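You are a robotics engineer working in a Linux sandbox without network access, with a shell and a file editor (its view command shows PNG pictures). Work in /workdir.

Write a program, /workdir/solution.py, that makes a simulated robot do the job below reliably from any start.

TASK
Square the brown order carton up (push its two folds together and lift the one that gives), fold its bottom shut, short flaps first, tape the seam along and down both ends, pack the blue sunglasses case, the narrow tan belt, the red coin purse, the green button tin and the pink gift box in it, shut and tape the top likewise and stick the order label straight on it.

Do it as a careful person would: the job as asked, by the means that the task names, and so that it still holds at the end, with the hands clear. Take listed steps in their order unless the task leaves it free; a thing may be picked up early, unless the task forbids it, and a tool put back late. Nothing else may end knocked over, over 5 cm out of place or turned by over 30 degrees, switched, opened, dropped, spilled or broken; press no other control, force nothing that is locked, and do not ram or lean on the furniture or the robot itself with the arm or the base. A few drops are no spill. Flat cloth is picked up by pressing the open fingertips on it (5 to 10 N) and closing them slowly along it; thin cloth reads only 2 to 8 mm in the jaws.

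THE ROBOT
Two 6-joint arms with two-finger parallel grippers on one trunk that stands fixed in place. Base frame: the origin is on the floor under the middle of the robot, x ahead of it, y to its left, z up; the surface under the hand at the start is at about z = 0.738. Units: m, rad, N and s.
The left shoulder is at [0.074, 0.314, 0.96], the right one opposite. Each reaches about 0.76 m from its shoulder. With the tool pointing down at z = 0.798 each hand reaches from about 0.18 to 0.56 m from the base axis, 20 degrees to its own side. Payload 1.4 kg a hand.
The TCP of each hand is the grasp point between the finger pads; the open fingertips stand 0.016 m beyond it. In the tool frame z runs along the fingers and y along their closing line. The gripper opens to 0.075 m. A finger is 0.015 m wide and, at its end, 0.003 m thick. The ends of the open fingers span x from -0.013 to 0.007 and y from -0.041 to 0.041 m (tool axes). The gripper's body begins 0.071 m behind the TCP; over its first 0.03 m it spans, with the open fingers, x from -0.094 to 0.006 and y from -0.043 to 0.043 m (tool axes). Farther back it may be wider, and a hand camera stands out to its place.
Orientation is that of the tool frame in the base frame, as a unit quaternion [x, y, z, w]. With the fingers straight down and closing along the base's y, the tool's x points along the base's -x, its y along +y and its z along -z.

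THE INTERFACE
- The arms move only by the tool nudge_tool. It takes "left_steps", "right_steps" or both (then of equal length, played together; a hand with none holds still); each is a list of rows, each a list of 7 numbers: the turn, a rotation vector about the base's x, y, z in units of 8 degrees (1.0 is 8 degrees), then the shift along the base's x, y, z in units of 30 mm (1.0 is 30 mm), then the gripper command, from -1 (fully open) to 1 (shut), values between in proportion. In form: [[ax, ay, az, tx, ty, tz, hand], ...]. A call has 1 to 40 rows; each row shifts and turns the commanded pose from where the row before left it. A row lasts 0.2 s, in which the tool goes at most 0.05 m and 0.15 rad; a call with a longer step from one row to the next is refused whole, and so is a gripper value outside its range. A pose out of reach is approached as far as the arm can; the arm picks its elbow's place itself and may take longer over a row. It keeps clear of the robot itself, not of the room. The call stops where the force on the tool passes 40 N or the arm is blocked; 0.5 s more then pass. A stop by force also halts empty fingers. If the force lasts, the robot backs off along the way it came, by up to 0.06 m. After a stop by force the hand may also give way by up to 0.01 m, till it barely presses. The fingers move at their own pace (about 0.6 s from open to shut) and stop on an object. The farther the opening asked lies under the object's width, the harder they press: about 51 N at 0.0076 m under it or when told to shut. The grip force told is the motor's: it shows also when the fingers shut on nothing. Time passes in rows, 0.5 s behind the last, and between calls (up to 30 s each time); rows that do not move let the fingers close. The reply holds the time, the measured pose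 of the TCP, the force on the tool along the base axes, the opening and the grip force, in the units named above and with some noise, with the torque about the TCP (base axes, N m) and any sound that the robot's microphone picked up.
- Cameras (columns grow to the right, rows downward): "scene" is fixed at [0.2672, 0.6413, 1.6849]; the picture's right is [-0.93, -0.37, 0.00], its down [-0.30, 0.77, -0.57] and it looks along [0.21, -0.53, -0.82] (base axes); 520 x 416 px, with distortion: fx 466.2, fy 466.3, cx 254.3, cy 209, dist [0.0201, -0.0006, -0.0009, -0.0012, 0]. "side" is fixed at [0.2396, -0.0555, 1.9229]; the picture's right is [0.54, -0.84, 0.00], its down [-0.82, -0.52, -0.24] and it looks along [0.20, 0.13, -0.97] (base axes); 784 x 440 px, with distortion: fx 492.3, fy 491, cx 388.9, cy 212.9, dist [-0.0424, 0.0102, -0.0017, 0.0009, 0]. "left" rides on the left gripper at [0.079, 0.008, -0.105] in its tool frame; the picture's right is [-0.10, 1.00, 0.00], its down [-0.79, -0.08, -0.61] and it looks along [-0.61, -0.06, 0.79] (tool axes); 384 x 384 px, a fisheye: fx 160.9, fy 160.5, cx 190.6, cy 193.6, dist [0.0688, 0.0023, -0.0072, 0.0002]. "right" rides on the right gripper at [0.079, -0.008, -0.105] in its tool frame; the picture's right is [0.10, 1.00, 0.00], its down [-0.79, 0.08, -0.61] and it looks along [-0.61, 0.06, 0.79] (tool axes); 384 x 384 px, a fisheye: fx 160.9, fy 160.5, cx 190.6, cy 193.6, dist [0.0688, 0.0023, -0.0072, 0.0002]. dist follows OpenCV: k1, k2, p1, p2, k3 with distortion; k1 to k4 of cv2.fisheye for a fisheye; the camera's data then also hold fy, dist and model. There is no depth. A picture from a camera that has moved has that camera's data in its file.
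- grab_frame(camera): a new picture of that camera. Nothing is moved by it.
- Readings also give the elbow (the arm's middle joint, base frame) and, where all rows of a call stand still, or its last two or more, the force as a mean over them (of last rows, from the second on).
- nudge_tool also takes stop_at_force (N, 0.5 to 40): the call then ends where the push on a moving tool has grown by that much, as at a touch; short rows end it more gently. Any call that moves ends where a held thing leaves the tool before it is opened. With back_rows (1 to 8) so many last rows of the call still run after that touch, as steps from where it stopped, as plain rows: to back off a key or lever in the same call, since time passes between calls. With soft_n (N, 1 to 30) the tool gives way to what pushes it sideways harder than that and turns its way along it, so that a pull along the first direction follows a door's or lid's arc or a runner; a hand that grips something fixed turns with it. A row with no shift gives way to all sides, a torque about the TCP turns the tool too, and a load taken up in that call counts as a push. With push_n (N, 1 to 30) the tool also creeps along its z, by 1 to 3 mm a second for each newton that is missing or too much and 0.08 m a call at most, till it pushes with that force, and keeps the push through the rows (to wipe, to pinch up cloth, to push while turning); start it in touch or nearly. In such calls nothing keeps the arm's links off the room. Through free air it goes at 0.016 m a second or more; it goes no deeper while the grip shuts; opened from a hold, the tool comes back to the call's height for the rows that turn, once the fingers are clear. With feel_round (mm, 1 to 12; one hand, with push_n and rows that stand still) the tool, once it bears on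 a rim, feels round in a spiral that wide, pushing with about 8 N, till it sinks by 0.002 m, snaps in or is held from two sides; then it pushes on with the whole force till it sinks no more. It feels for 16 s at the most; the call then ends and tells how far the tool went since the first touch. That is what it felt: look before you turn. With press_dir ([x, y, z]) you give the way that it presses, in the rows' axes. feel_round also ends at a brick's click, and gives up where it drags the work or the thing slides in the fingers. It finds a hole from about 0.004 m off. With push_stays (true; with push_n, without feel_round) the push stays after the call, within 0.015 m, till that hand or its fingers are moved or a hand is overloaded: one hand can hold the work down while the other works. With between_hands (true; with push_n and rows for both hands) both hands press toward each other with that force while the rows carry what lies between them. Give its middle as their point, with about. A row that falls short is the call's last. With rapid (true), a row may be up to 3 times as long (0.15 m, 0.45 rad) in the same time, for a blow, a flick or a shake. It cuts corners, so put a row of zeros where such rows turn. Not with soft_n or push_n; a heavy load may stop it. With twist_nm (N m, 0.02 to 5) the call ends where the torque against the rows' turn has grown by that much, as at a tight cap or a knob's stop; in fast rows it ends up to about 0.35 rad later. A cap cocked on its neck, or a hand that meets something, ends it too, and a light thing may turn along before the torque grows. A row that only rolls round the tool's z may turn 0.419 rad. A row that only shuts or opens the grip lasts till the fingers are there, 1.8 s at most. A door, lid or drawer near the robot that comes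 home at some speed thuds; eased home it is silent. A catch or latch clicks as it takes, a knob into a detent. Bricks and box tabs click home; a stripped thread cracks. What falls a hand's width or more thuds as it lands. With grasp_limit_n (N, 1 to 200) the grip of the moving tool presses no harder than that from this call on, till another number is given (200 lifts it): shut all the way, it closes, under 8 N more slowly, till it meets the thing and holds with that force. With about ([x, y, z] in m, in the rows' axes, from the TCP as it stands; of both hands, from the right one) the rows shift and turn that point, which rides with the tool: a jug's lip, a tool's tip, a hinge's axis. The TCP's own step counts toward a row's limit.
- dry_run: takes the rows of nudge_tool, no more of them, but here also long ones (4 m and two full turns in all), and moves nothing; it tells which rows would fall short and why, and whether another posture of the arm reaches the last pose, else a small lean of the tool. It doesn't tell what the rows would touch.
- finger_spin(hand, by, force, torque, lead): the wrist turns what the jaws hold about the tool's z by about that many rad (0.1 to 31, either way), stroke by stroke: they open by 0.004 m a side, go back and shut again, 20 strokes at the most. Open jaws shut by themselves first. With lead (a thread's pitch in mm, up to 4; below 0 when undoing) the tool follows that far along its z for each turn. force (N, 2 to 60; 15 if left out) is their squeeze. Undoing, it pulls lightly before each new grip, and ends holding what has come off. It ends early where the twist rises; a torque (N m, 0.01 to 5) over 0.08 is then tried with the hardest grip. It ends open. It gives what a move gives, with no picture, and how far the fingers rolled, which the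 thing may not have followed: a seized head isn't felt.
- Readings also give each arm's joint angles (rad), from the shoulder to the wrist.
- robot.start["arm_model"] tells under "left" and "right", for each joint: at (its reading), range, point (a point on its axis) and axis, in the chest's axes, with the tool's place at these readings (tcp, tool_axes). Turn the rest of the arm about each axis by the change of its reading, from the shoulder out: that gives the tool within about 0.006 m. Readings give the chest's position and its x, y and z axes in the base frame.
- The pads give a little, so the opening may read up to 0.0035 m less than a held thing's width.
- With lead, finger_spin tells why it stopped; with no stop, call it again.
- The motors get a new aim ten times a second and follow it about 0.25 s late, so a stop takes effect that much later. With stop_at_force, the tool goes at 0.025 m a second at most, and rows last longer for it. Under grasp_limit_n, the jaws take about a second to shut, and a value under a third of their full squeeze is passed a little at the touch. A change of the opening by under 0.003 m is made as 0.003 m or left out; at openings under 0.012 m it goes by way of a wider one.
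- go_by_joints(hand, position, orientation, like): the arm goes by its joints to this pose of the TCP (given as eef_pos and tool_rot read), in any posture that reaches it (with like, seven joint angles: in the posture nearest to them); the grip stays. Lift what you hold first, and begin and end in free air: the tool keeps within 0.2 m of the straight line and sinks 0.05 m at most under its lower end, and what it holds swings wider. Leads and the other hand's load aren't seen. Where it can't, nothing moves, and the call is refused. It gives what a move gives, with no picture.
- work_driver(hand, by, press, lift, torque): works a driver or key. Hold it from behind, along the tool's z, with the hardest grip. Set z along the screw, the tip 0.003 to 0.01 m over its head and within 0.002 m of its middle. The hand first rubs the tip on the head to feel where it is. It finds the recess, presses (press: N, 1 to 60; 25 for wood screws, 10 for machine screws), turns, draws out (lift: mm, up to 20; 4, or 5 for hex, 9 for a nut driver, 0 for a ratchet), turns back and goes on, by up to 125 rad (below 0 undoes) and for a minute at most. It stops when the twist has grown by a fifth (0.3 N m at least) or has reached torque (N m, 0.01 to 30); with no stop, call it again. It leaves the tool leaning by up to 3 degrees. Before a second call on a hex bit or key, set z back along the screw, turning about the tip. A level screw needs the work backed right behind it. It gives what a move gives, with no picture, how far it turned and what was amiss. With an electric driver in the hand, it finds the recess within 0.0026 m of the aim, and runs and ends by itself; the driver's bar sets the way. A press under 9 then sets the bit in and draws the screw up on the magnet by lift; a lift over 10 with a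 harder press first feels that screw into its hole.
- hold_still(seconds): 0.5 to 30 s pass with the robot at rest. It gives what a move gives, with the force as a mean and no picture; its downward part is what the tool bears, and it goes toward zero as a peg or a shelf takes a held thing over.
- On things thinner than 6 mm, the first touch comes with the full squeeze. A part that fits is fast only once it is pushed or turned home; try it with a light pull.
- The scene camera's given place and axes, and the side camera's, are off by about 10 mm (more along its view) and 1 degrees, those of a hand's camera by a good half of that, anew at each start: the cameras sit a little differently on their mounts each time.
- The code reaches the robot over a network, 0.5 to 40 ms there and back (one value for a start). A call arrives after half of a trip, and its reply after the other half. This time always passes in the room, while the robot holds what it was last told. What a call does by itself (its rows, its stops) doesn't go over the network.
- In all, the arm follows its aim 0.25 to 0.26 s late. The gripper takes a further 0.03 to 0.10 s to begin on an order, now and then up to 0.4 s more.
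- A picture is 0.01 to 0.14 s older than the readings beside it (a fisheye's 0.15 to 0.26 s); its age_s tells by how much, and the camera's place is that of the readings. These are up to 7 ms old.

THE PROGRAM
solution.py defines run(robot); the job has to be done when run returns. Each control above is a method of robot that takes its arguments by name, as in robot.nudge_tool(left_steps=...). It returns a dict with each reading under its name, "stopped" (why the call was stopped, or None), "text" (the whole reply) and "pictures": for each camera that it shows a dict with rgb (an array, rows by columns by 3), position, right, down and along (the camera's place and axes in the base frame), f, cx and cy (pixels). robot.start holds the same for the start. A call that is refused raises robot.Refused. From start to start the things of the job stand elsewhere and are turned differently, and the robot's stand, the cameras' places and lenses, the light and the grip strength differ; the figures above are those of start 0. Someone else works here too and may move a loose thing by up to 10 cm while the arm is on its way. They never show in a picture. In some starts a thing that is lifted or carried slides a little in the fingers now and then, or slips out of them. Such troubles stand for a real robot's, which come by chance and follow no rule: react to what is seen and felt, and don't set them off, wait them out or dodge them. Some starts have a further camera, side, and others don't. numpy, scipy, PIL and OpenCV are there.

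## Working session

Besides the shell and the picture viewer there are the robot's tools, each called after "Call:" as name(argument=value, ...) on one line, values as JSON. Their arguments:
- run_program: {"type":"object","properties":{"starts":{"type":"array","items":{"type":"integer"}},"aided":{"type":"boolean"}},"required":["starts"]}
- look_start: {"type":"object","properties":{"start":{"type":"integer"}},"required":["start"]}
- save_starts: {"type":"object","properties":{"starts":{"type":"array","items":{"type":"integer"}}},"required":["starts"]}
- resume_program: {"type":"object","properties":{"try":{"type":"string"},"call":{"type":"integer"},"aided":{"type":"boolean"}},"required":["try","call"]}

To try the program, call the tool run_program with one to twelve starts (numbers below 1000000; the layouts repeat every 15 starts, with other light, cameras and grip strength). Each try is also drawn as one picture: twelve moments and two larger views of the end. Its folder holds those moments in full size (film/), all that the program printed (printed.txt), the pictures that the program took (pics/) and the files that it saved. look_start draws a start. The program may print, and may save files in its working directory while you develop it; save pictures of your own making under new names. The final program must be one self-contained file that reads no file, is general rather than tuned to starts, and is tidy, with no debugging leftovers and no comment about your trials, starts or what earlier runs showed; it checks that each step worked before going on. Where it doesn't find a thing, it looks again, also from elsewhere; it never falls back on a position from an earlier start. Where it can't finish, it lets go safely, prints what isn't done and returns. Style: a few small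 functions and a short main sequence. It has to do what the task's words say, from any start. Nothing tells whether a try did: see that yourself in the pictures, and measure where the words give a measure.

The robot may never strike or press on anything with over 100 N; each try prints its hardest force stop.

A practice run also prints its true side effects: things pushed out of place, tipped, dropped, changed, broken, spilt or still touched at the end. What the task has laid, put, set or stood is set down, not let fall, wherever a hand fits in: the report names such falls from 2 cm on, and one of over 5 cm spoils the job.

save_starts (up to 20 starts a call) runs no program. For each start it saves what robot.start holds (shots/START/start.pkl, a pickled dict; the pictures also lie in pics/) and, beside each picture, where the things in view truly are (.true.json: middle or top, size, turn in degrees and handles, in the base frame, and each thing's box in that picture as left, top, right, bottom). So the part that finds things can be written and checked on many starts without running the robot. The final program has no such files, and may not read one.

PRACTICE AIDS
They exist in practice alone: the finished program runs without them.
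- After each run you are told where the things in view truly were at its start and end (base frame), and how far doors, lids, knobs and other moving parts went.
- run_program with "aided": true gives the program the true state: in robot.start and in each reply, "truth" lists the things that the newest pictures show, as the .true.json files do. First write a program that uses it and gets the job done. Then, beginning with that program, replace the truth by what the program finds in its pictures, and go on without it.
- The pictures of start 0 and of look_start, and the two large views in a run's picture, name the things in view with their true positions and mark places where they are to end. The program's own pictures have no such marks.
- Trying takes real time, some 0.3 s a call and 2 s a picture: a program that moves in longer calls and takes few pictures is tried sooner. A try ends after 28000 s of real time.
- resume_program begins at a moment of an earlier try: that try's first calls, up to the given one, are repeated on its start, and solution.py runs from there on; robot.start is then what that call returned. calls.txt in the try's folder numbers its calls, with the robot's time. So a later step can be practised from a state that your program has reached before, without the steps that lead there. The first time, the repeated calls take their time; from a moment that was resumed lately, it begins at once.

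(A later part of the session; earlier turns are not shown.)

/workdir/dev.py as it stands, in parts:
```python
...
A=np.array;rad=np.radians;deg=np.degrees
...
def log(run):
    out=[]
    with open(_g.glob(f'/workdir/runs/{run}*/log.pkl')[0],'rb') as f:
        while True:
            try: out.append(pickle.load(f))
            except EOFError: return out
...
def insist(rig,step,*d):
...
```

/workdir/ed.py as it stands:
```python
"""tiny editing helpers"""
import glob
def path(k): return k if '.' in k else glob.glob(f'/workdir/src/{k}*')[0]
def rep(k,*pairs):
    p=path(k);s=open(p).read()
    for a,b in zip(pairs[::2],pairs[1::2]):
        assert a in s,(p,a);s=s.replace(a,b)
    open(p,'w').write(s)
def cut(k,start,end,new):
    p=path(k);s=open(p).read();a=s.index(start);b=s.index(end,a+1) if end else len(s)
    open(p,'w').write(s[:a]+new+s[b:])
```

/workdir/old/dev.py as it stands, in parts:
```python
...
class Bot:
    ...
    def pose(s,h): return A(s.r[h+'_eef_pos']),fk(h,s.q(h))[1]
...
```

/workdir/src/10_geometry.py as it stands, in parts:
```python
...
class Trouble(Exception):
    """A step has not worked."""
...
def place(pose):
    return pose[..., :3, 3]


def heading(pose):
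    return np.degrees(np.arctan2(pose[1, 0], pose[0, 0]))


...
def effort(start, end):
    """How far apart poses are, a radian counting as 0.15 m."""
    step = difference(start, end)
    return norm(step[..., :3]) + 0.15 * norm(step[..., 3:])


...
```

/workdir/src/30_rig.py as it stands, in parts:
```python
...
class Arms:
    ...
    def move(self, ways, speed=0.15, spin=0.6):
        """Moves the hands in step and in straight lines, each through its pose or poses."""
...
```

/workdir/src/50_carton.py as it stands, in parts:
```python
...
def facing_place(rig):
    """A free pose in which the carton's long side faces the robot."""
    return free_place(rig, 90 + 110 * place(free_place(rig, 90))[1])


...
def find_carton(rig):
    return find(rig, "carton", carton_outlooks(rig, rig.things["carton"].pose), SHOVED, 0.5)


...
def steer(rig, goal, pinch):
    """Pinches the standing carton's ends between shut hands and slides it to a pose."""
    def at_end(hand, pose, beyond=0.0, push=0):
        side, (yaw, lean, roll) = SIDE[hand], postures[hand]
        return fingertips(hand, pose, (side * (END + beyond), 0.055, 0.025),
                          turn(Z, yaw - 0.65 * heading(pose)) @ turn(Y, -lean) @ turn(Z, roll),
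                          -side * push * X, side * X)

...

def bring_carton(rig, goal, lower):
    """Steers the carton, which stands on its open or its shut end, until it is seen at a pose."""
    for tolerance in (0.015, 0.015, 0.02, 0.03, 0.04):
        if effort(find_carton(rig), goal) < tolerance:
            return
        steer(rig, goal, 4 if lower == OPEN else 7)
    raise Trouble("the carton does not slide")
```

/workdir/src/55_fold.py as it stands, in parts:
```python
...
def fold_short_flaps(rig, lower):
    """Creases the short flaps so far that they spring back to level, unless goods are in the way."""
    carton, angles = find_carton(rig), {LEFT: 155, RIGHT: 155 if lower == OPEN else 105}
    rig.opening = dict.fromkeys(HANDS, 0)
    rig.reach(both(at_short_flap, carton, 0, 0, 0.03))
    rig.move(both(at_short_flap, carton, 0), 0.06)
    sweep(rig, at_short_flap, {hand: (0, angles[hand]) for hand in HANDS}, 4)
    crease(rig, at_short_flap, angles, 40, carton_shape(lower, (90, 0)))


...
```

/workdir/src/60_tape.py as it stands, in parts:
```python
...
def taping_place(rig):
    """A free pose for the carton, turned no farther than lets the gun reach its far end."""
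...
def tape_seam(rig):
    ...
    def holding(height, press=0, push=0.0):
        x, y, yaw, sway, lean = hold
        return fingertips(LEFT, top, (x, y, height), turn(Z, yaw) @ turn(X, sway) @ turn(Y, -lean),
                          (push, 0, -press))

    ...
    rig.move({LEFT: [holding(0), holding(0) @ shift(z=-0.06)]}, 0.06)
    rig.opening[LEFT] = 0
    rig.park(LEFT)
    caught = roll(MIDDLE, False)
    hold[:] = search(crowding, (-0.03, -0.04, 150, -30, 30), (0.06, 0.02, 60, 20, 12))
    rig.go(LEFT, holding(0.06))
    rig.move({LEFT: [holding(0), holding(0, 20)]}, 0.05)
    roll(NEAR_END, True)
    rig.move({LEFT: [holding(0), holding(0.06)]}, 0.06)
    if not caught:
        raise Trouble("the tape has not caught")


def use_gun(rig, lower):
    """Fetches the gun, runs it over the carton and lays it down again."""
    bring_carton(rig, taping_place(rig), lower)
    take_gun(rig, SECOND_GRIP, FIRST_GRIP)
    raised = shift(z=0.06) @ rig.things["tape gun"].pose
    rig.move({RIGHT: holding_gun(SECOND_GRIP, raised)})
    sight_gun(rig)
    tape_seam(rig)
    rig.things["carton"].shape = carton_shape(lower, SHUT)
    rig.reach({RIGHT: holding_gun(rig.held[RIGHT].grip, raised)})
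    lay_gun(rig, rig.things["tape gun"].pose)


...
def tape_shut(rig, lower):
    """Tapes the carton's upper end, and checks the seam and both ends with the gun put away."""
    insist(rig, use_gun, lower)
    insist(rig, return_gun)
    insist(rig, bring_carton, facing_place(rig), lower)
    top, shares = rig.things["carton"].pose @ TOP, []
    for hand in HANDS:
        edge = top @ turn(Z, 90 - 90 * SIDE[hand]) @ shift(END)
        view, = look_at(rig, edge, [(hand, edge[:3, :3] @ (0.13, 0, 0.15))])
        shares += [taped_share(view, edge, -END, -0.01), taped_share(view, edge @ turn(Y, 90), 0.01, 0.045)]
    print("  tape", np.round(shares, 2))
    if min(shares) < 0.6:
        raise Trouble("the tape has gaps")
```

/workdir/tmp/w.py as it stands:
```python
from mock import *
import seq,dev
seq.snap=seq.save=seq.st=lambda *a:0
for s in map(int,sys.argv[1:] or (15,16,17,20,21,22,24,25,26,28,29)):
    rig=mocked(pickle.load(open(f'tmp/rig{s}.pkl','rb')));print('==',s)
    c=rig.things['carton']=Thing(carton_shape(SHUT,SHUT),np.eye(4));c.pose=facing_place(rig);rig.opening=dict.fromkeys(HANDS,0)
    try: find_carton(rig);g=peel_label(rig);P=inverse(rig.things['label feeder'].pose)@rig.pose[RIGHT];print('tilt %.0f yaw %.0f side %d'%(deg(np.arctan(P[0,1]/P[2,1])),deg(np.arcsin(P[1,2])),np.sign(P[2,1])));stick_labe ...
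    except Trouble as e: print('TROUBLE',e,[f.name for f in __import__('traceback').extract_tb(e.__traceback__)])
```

View /workdir/tmp/a.png

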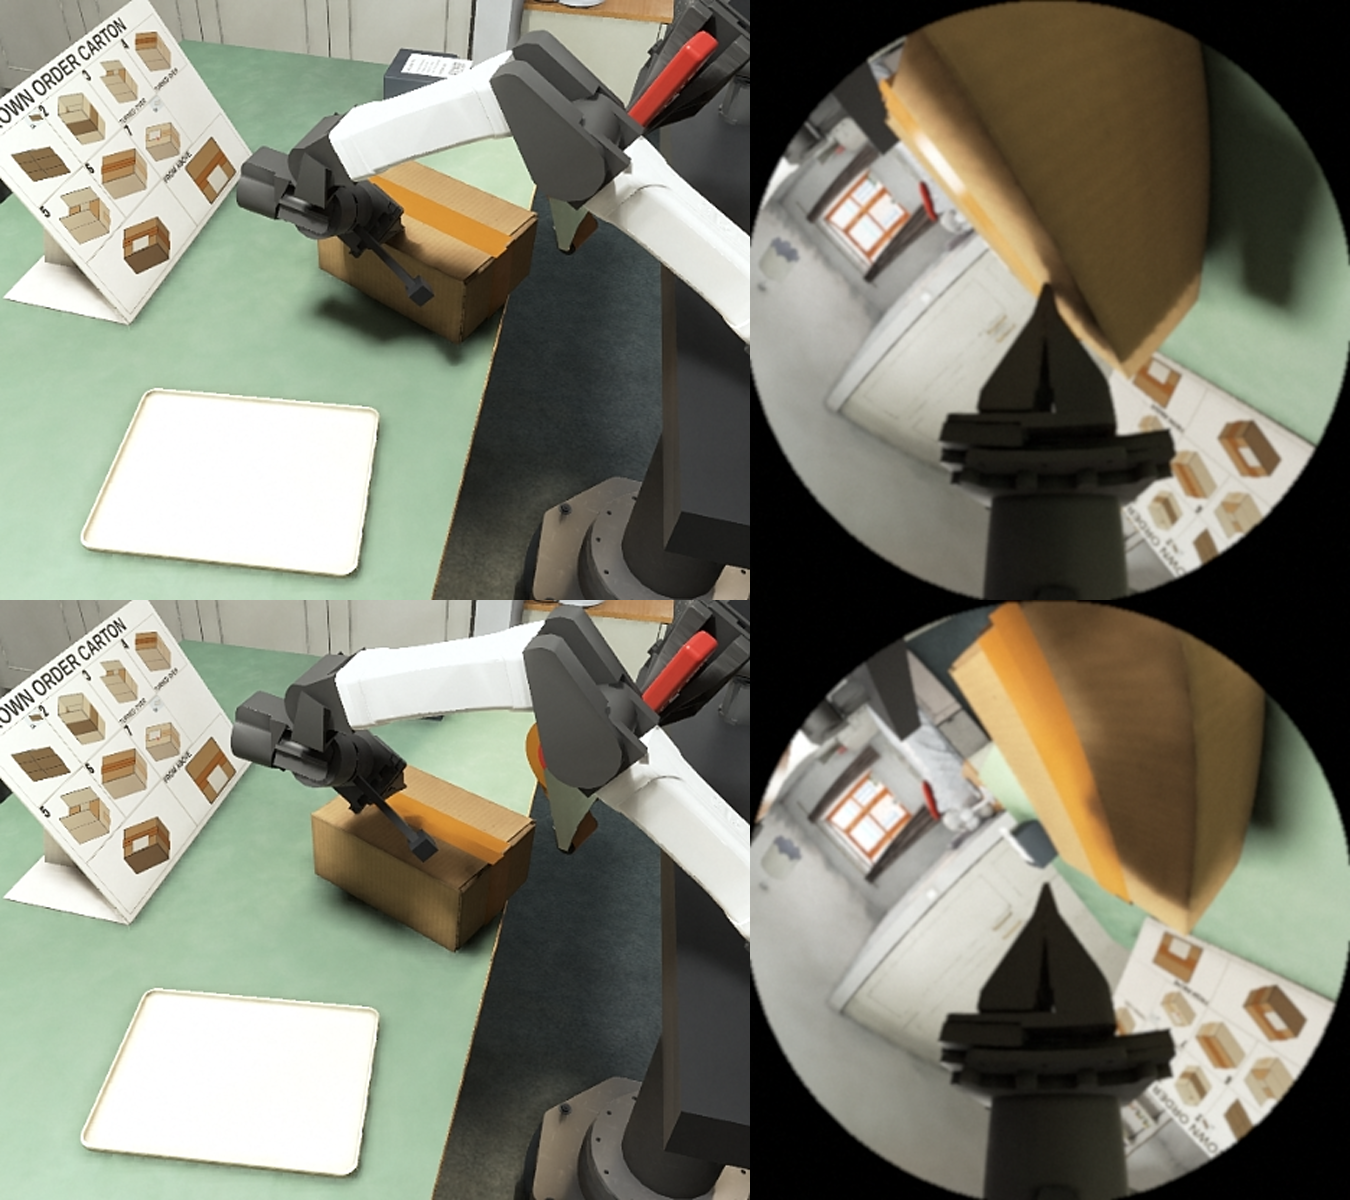

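```bash
cd /workdir && cat > tmp/e.py <<'E'
from ed import *
rep('60','''    rig.move({LEFT: [holding(0), holding(0.06)]}, 0.06)
    if not caught''','''    for height in (0, 0.01, 0.02, 0.03, 0.06):
        rig.move({LEFT: holding(height)}, 0.03)
    if not caught''',
'bring_carton(rig, taping_place(rig), lower)','bring_carton(rig, taping_place(rig), 0.015, lower == SHUT)',
'insist(rig, bring_carton, facing_place(rig), lower)','insist(rig, bring_carton, facing_place(rig), 0.03, True)')
rep('55','bring_carton(rig, taping_place(rig), lower)','bring_carton(rig, taping_place(rig), 0.015, lower == SHUT)')
rep('10','return np.degrees(np.arctan2(pose[1, 0], pose[0, 0]))','return 90 - np.degrees(np.arctan2(pose[0, 0], pose[1, 0]))')
cut('50','def bring_carton',None,'''def bring_carton(rig, goal, tolerance, taped):
    """Steers the standing carton until it is seen at a pose; untaped, it takes no hard pinch."""
    for leniency in (1, 1, 1.3, 2, 2.7):
        if effort(find_carton(rig), goal) < leniency * tolerance:
            return
        steer(rig, goal, 7 if taped else 4.5)
    raise Trouble("the carton does not slide")


''')
rep('50','(side * (END + beyond), 0.055, 0.025)','(side * (END + beyond), nearer, 0.025)',
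'''    rig.opening = dict.fromkeys(HANDS, 0)
    for hand in HANDS:
        postures''','''    nearer = np.interp(max(heading(start), heading(goal)), (100, 160), (0.025, 0.05))
    rig.opening = dict.fromkeys(HANDS, 0)
    for hand in HANDS:
        postures''')
E
./py tmp/e.py; sed -n 1,20p runs/091_start61/out.txt | cut -c1-200; cat > tmp/k.py <<'E'
from dev import *
mm=lambda v:(A(v)*1000).round().astype(int)
for e in log(sys.argv[1]):
    if int(sys.argv[2])<=e['n']<=int(sys.argv[3]): print(e['n'],*['%s cmd%s F%s'%(mm(place(e['felt'][h]@FINGERTIP)),mm(place(e['pose'][h]@FINGERTIP)),np.round(e['r'][h+'_wrist_force'])) for h in HANDS],e['truth'].get('left wall',{}).get('now'),e['truth'].get('brown order carton',{}).get('centre'))
E
cp tmp/k.py tmp/w.py; ./py tmp/w.py 091_start61 53 66;./py tmp/w.py 091_start62 53 66
```

```text
STEP 0 finding the things
  see 32 table 0.57  [0.239 0.   ] -7  moved 11 
  see 32 board 0.76  [ 0.652 -0.155] 8  moved 184 
  gauge [ 0 -1  0] [ 0.   0.  -0.6] [ 4. -8.  1. -7.  4.  2.]
32 DONE map_table L[-1  2 -1] R[0 0 0] |  [0.457, -0.01, 0.742] -122.0 0 
CK 32 t=30
STEP 1 squaring the carton up
  see 38 carton 0.82  [ 0.411 -0.089] -32 skew 1 moved 2 err [-1 -1  0] [0. 0. 1.]
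  see 50 carton 0.79  [ 0.406 -0.068] 4 skew 2 moved 14 err [ -4 -11   0] [0.  0.  1.9]
  # 63 ['stopped in row 2 (left hand): the force on the tool passed its limit at 55 N (the readings are from after the stop); the commanded pose is now the measured one']
TROUBLE 63 a move was stopped: stopped in row 2 (left hand): the force on the tool passed its limit at 55 N (the readings are from after the stop); the commanded pose is now the measured one ['square_
63   state L[0 0 2] R[2 1 0] | lw=2 [0.4, 0.025, 0.742] -89.0 0 
Trying again: a move was stopped: stopped in row 2 (left hand): the force on the tool passed its limit at 55 N (the readings are from after the stop); the commanded pose is now the measured one.
  see 71 carton 0.81  [ 0.4   -0.066] -1 skew -1 moved 6 
  (before 0.33)  see 97 carton 0.83  [ 0.401 -0.072] 85 skew 6 moved 8 err [-2  0 -1] [-0.9  0.1  0.1]
97 DONE square_up L[ 0  0 -1] R[1 0 2] | lw=83 [0.404, -0.057, 0.742] -94.0 0 
CK 97 t=167
STEP 2 standing it bottom up
  see 103 carton 0.84  [ 0.401 -0.072] 85 skew 6 moved 0 err [-2  0 -1] [-0.9  0.1  0.2]
  (before 0.41)  see 122 carton 0.73  [0.409 0.009] 93 skew -0 moved 8 err [-1  0 -1] [-0.  -0.   3.2]
53 [392 151 744] cmd[392 152 743] F[-1.  0.  1.] [ 420 -286  742] cmd[ 419 -288  741] F[-1. -0.  1.] 2.0 [0.406, 0.033, 0.742]
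54 [392 138 742] cmd[391 138 740] F[-1.  1.  4.] [ 419 -269  741] cmd[ 418 -267  740] F[-2. -1.  0.] 2.0 [0.406, 0.025, 0.742]
55 [392 137 742] cmd[391 132 743] F[-1.  4.  4.] [ 419 -268  741] cmd[ 418 -258  740] F[-1. -4.  2.] 2.0 [0.406, 0.025, 0.742]
56 [392 136 742] cmd[391 130 743] F[0. 8. 7.] [ 418 -267  767] cmd[ 418 -255  769] F[ 2. -4. -1.] 2.0 [0.406, 0.025, 0.749]
57 [392 135 742] cmd[391 119 751] F[-2. 13.  8.] [ 418 -265  769] cmd[ 417 -236  770] F[  3. -10.  -0.] 2.0 [0.406, 0.025, 0.75]
58 [393 135 744] cmd[393 125 751] F[0. 7. 4.] [ 417 -263  793] cmd[ 417 -243  794] F[-0. -7. -0.] 2.0 [0.406, 0.025, 0.757]
59 [393 135 744] cmd[393 127 750] F[0. 8. 4.] [ 415 -254  834] cmd[ 417 -226  832] F[  0. -10.   1.] 2.0 [0.405, 0.028, 0.769]
60 [393 136 744] cmd[393 129 748] F[-1.  8.  6.] [ 414 -241  872] cmd[ 415 -199  864] F[  0. -14.   3.] 2.1 [0.404, 0.032, 0.78]
61 [393 141 743] cmd[393 129 750] F[-2. 11.  8.] [ 408 -224  903] cmd[ 414 -162  888] F[ -0. -19.   7.] 2.1 [0.403, 0.039, 0.789]
62 [392 140 743] cmd[394 117 754] F[-4. 21. 17.] [ 407 -215  921] cmd[ 412 -144  900] F[  1. -22.  10.] 2.1 [0.402, 0.042, 0.795]
63 [391 139 743] cmd[391 139 743] F[0. 0. 2.] [ 404 -221  927] cmd[ 404 -221  927] F[ 2.  1. -0.] 2.0 [0.4, 0.025, 0.742]
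65 [366 165 771] cmd[364 166 773] F[ 1. -1. -1.] [ 405 -215  924] cmd[ 404 -221  927] F[ 2.  0. -0.] 2.0 None
66 [367 122 987] cmd[365 123 991] F[-1.  1.  0.] [ 405 -215  924] cmd[ 404 -221  927] F[ 1.  0. -0.] 2.0 None
53 [446 233 742] cmd[444 235 741] F[ 0. -0.  1.] [ 444 -204  741] cmd[ 444 -205  739] F[ 0. -1.  2.] 2.0 None
54 [443 221 738] cmd[442 220 737] F[1. 2. 1.] [ 446 -187  740] cmd[ 445 -184  738] F[-1. -3.  0.] 2.0 None
55 [443 220 738] cmd[441 214 741] F[0. 4. 1.] [ 445 -186  740] cmd[ 447 -174  739] F[ 2. -3.  2.] 2.0 None
56 [443 220 738] cmd[440 212 741] F[0. 4. 3.] [ 445 -185  765] cmd[ 447 -170  768] F[ 1. -3. -1.] 2.0 None
57 [442 218 738] cmd[437 199 748] F[ 2. 11.  4.] [ 445 -183  767] cmd[ 450 -150  770] F[-1. -9. -1.] 2.0 None
58 [442 217 738] cmd[436 193 752] F[-0. 12.  3.] [ 445 -182  768] cmd[ 451 -139  772] F[  2. -13.  -0.] 2.0 None
59 [444 220 738] cmd[441 206 749] F[ 0.  6. -1.] [ 443 -180  791] cmd[ 447 -159  793] F[ 2. -5. -0.] 2.0 None
60 [445 223 738] cmd[441 209 747] F[-1.  7. -0.] [ 442 -170  831] cmd[ 447 -141  830] F[-0. -8.  0.] 2.0 None
61 [445 225 738] cmd[442 211 746] F[-1.  8.  2.] [ 440 -156  870] cmd[ 447 -115  862] F[ -2. -15.   3.] 2.1 None
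62 [445 229 737] cmd[442 212 747] F[ 2.  4. -3.] [ 440 -108  892] cmd[447 -77 886] F[-3. -5. -0.] 48.6 None
63 [445 211 744] cmd[442 200 751] F[ 2.  3. -1.] [444 -73 902] cmd[446 -60 898] F[ 4. -1.  5.] 75.9 None
64 [445 192 747] cmd[442 181 755] F[-1.  5. -1.] [445 -58 908] cmd[446 -45 902] F[ 3. -1.  9.] 88.1 None
65 [446 166 747] cmd[443 159 756] F[ 1.  4. -1.] [446 -32 904] cmd[445 -30 897] F[-2. -2.  8.] 106.0 None
66 [444 147 751] cmd[443 144 755] F[ 1.  1. -1.] [446  -2 883] cmd[445  -5 880] F[-3. -2.  2.] 126.7 None
```

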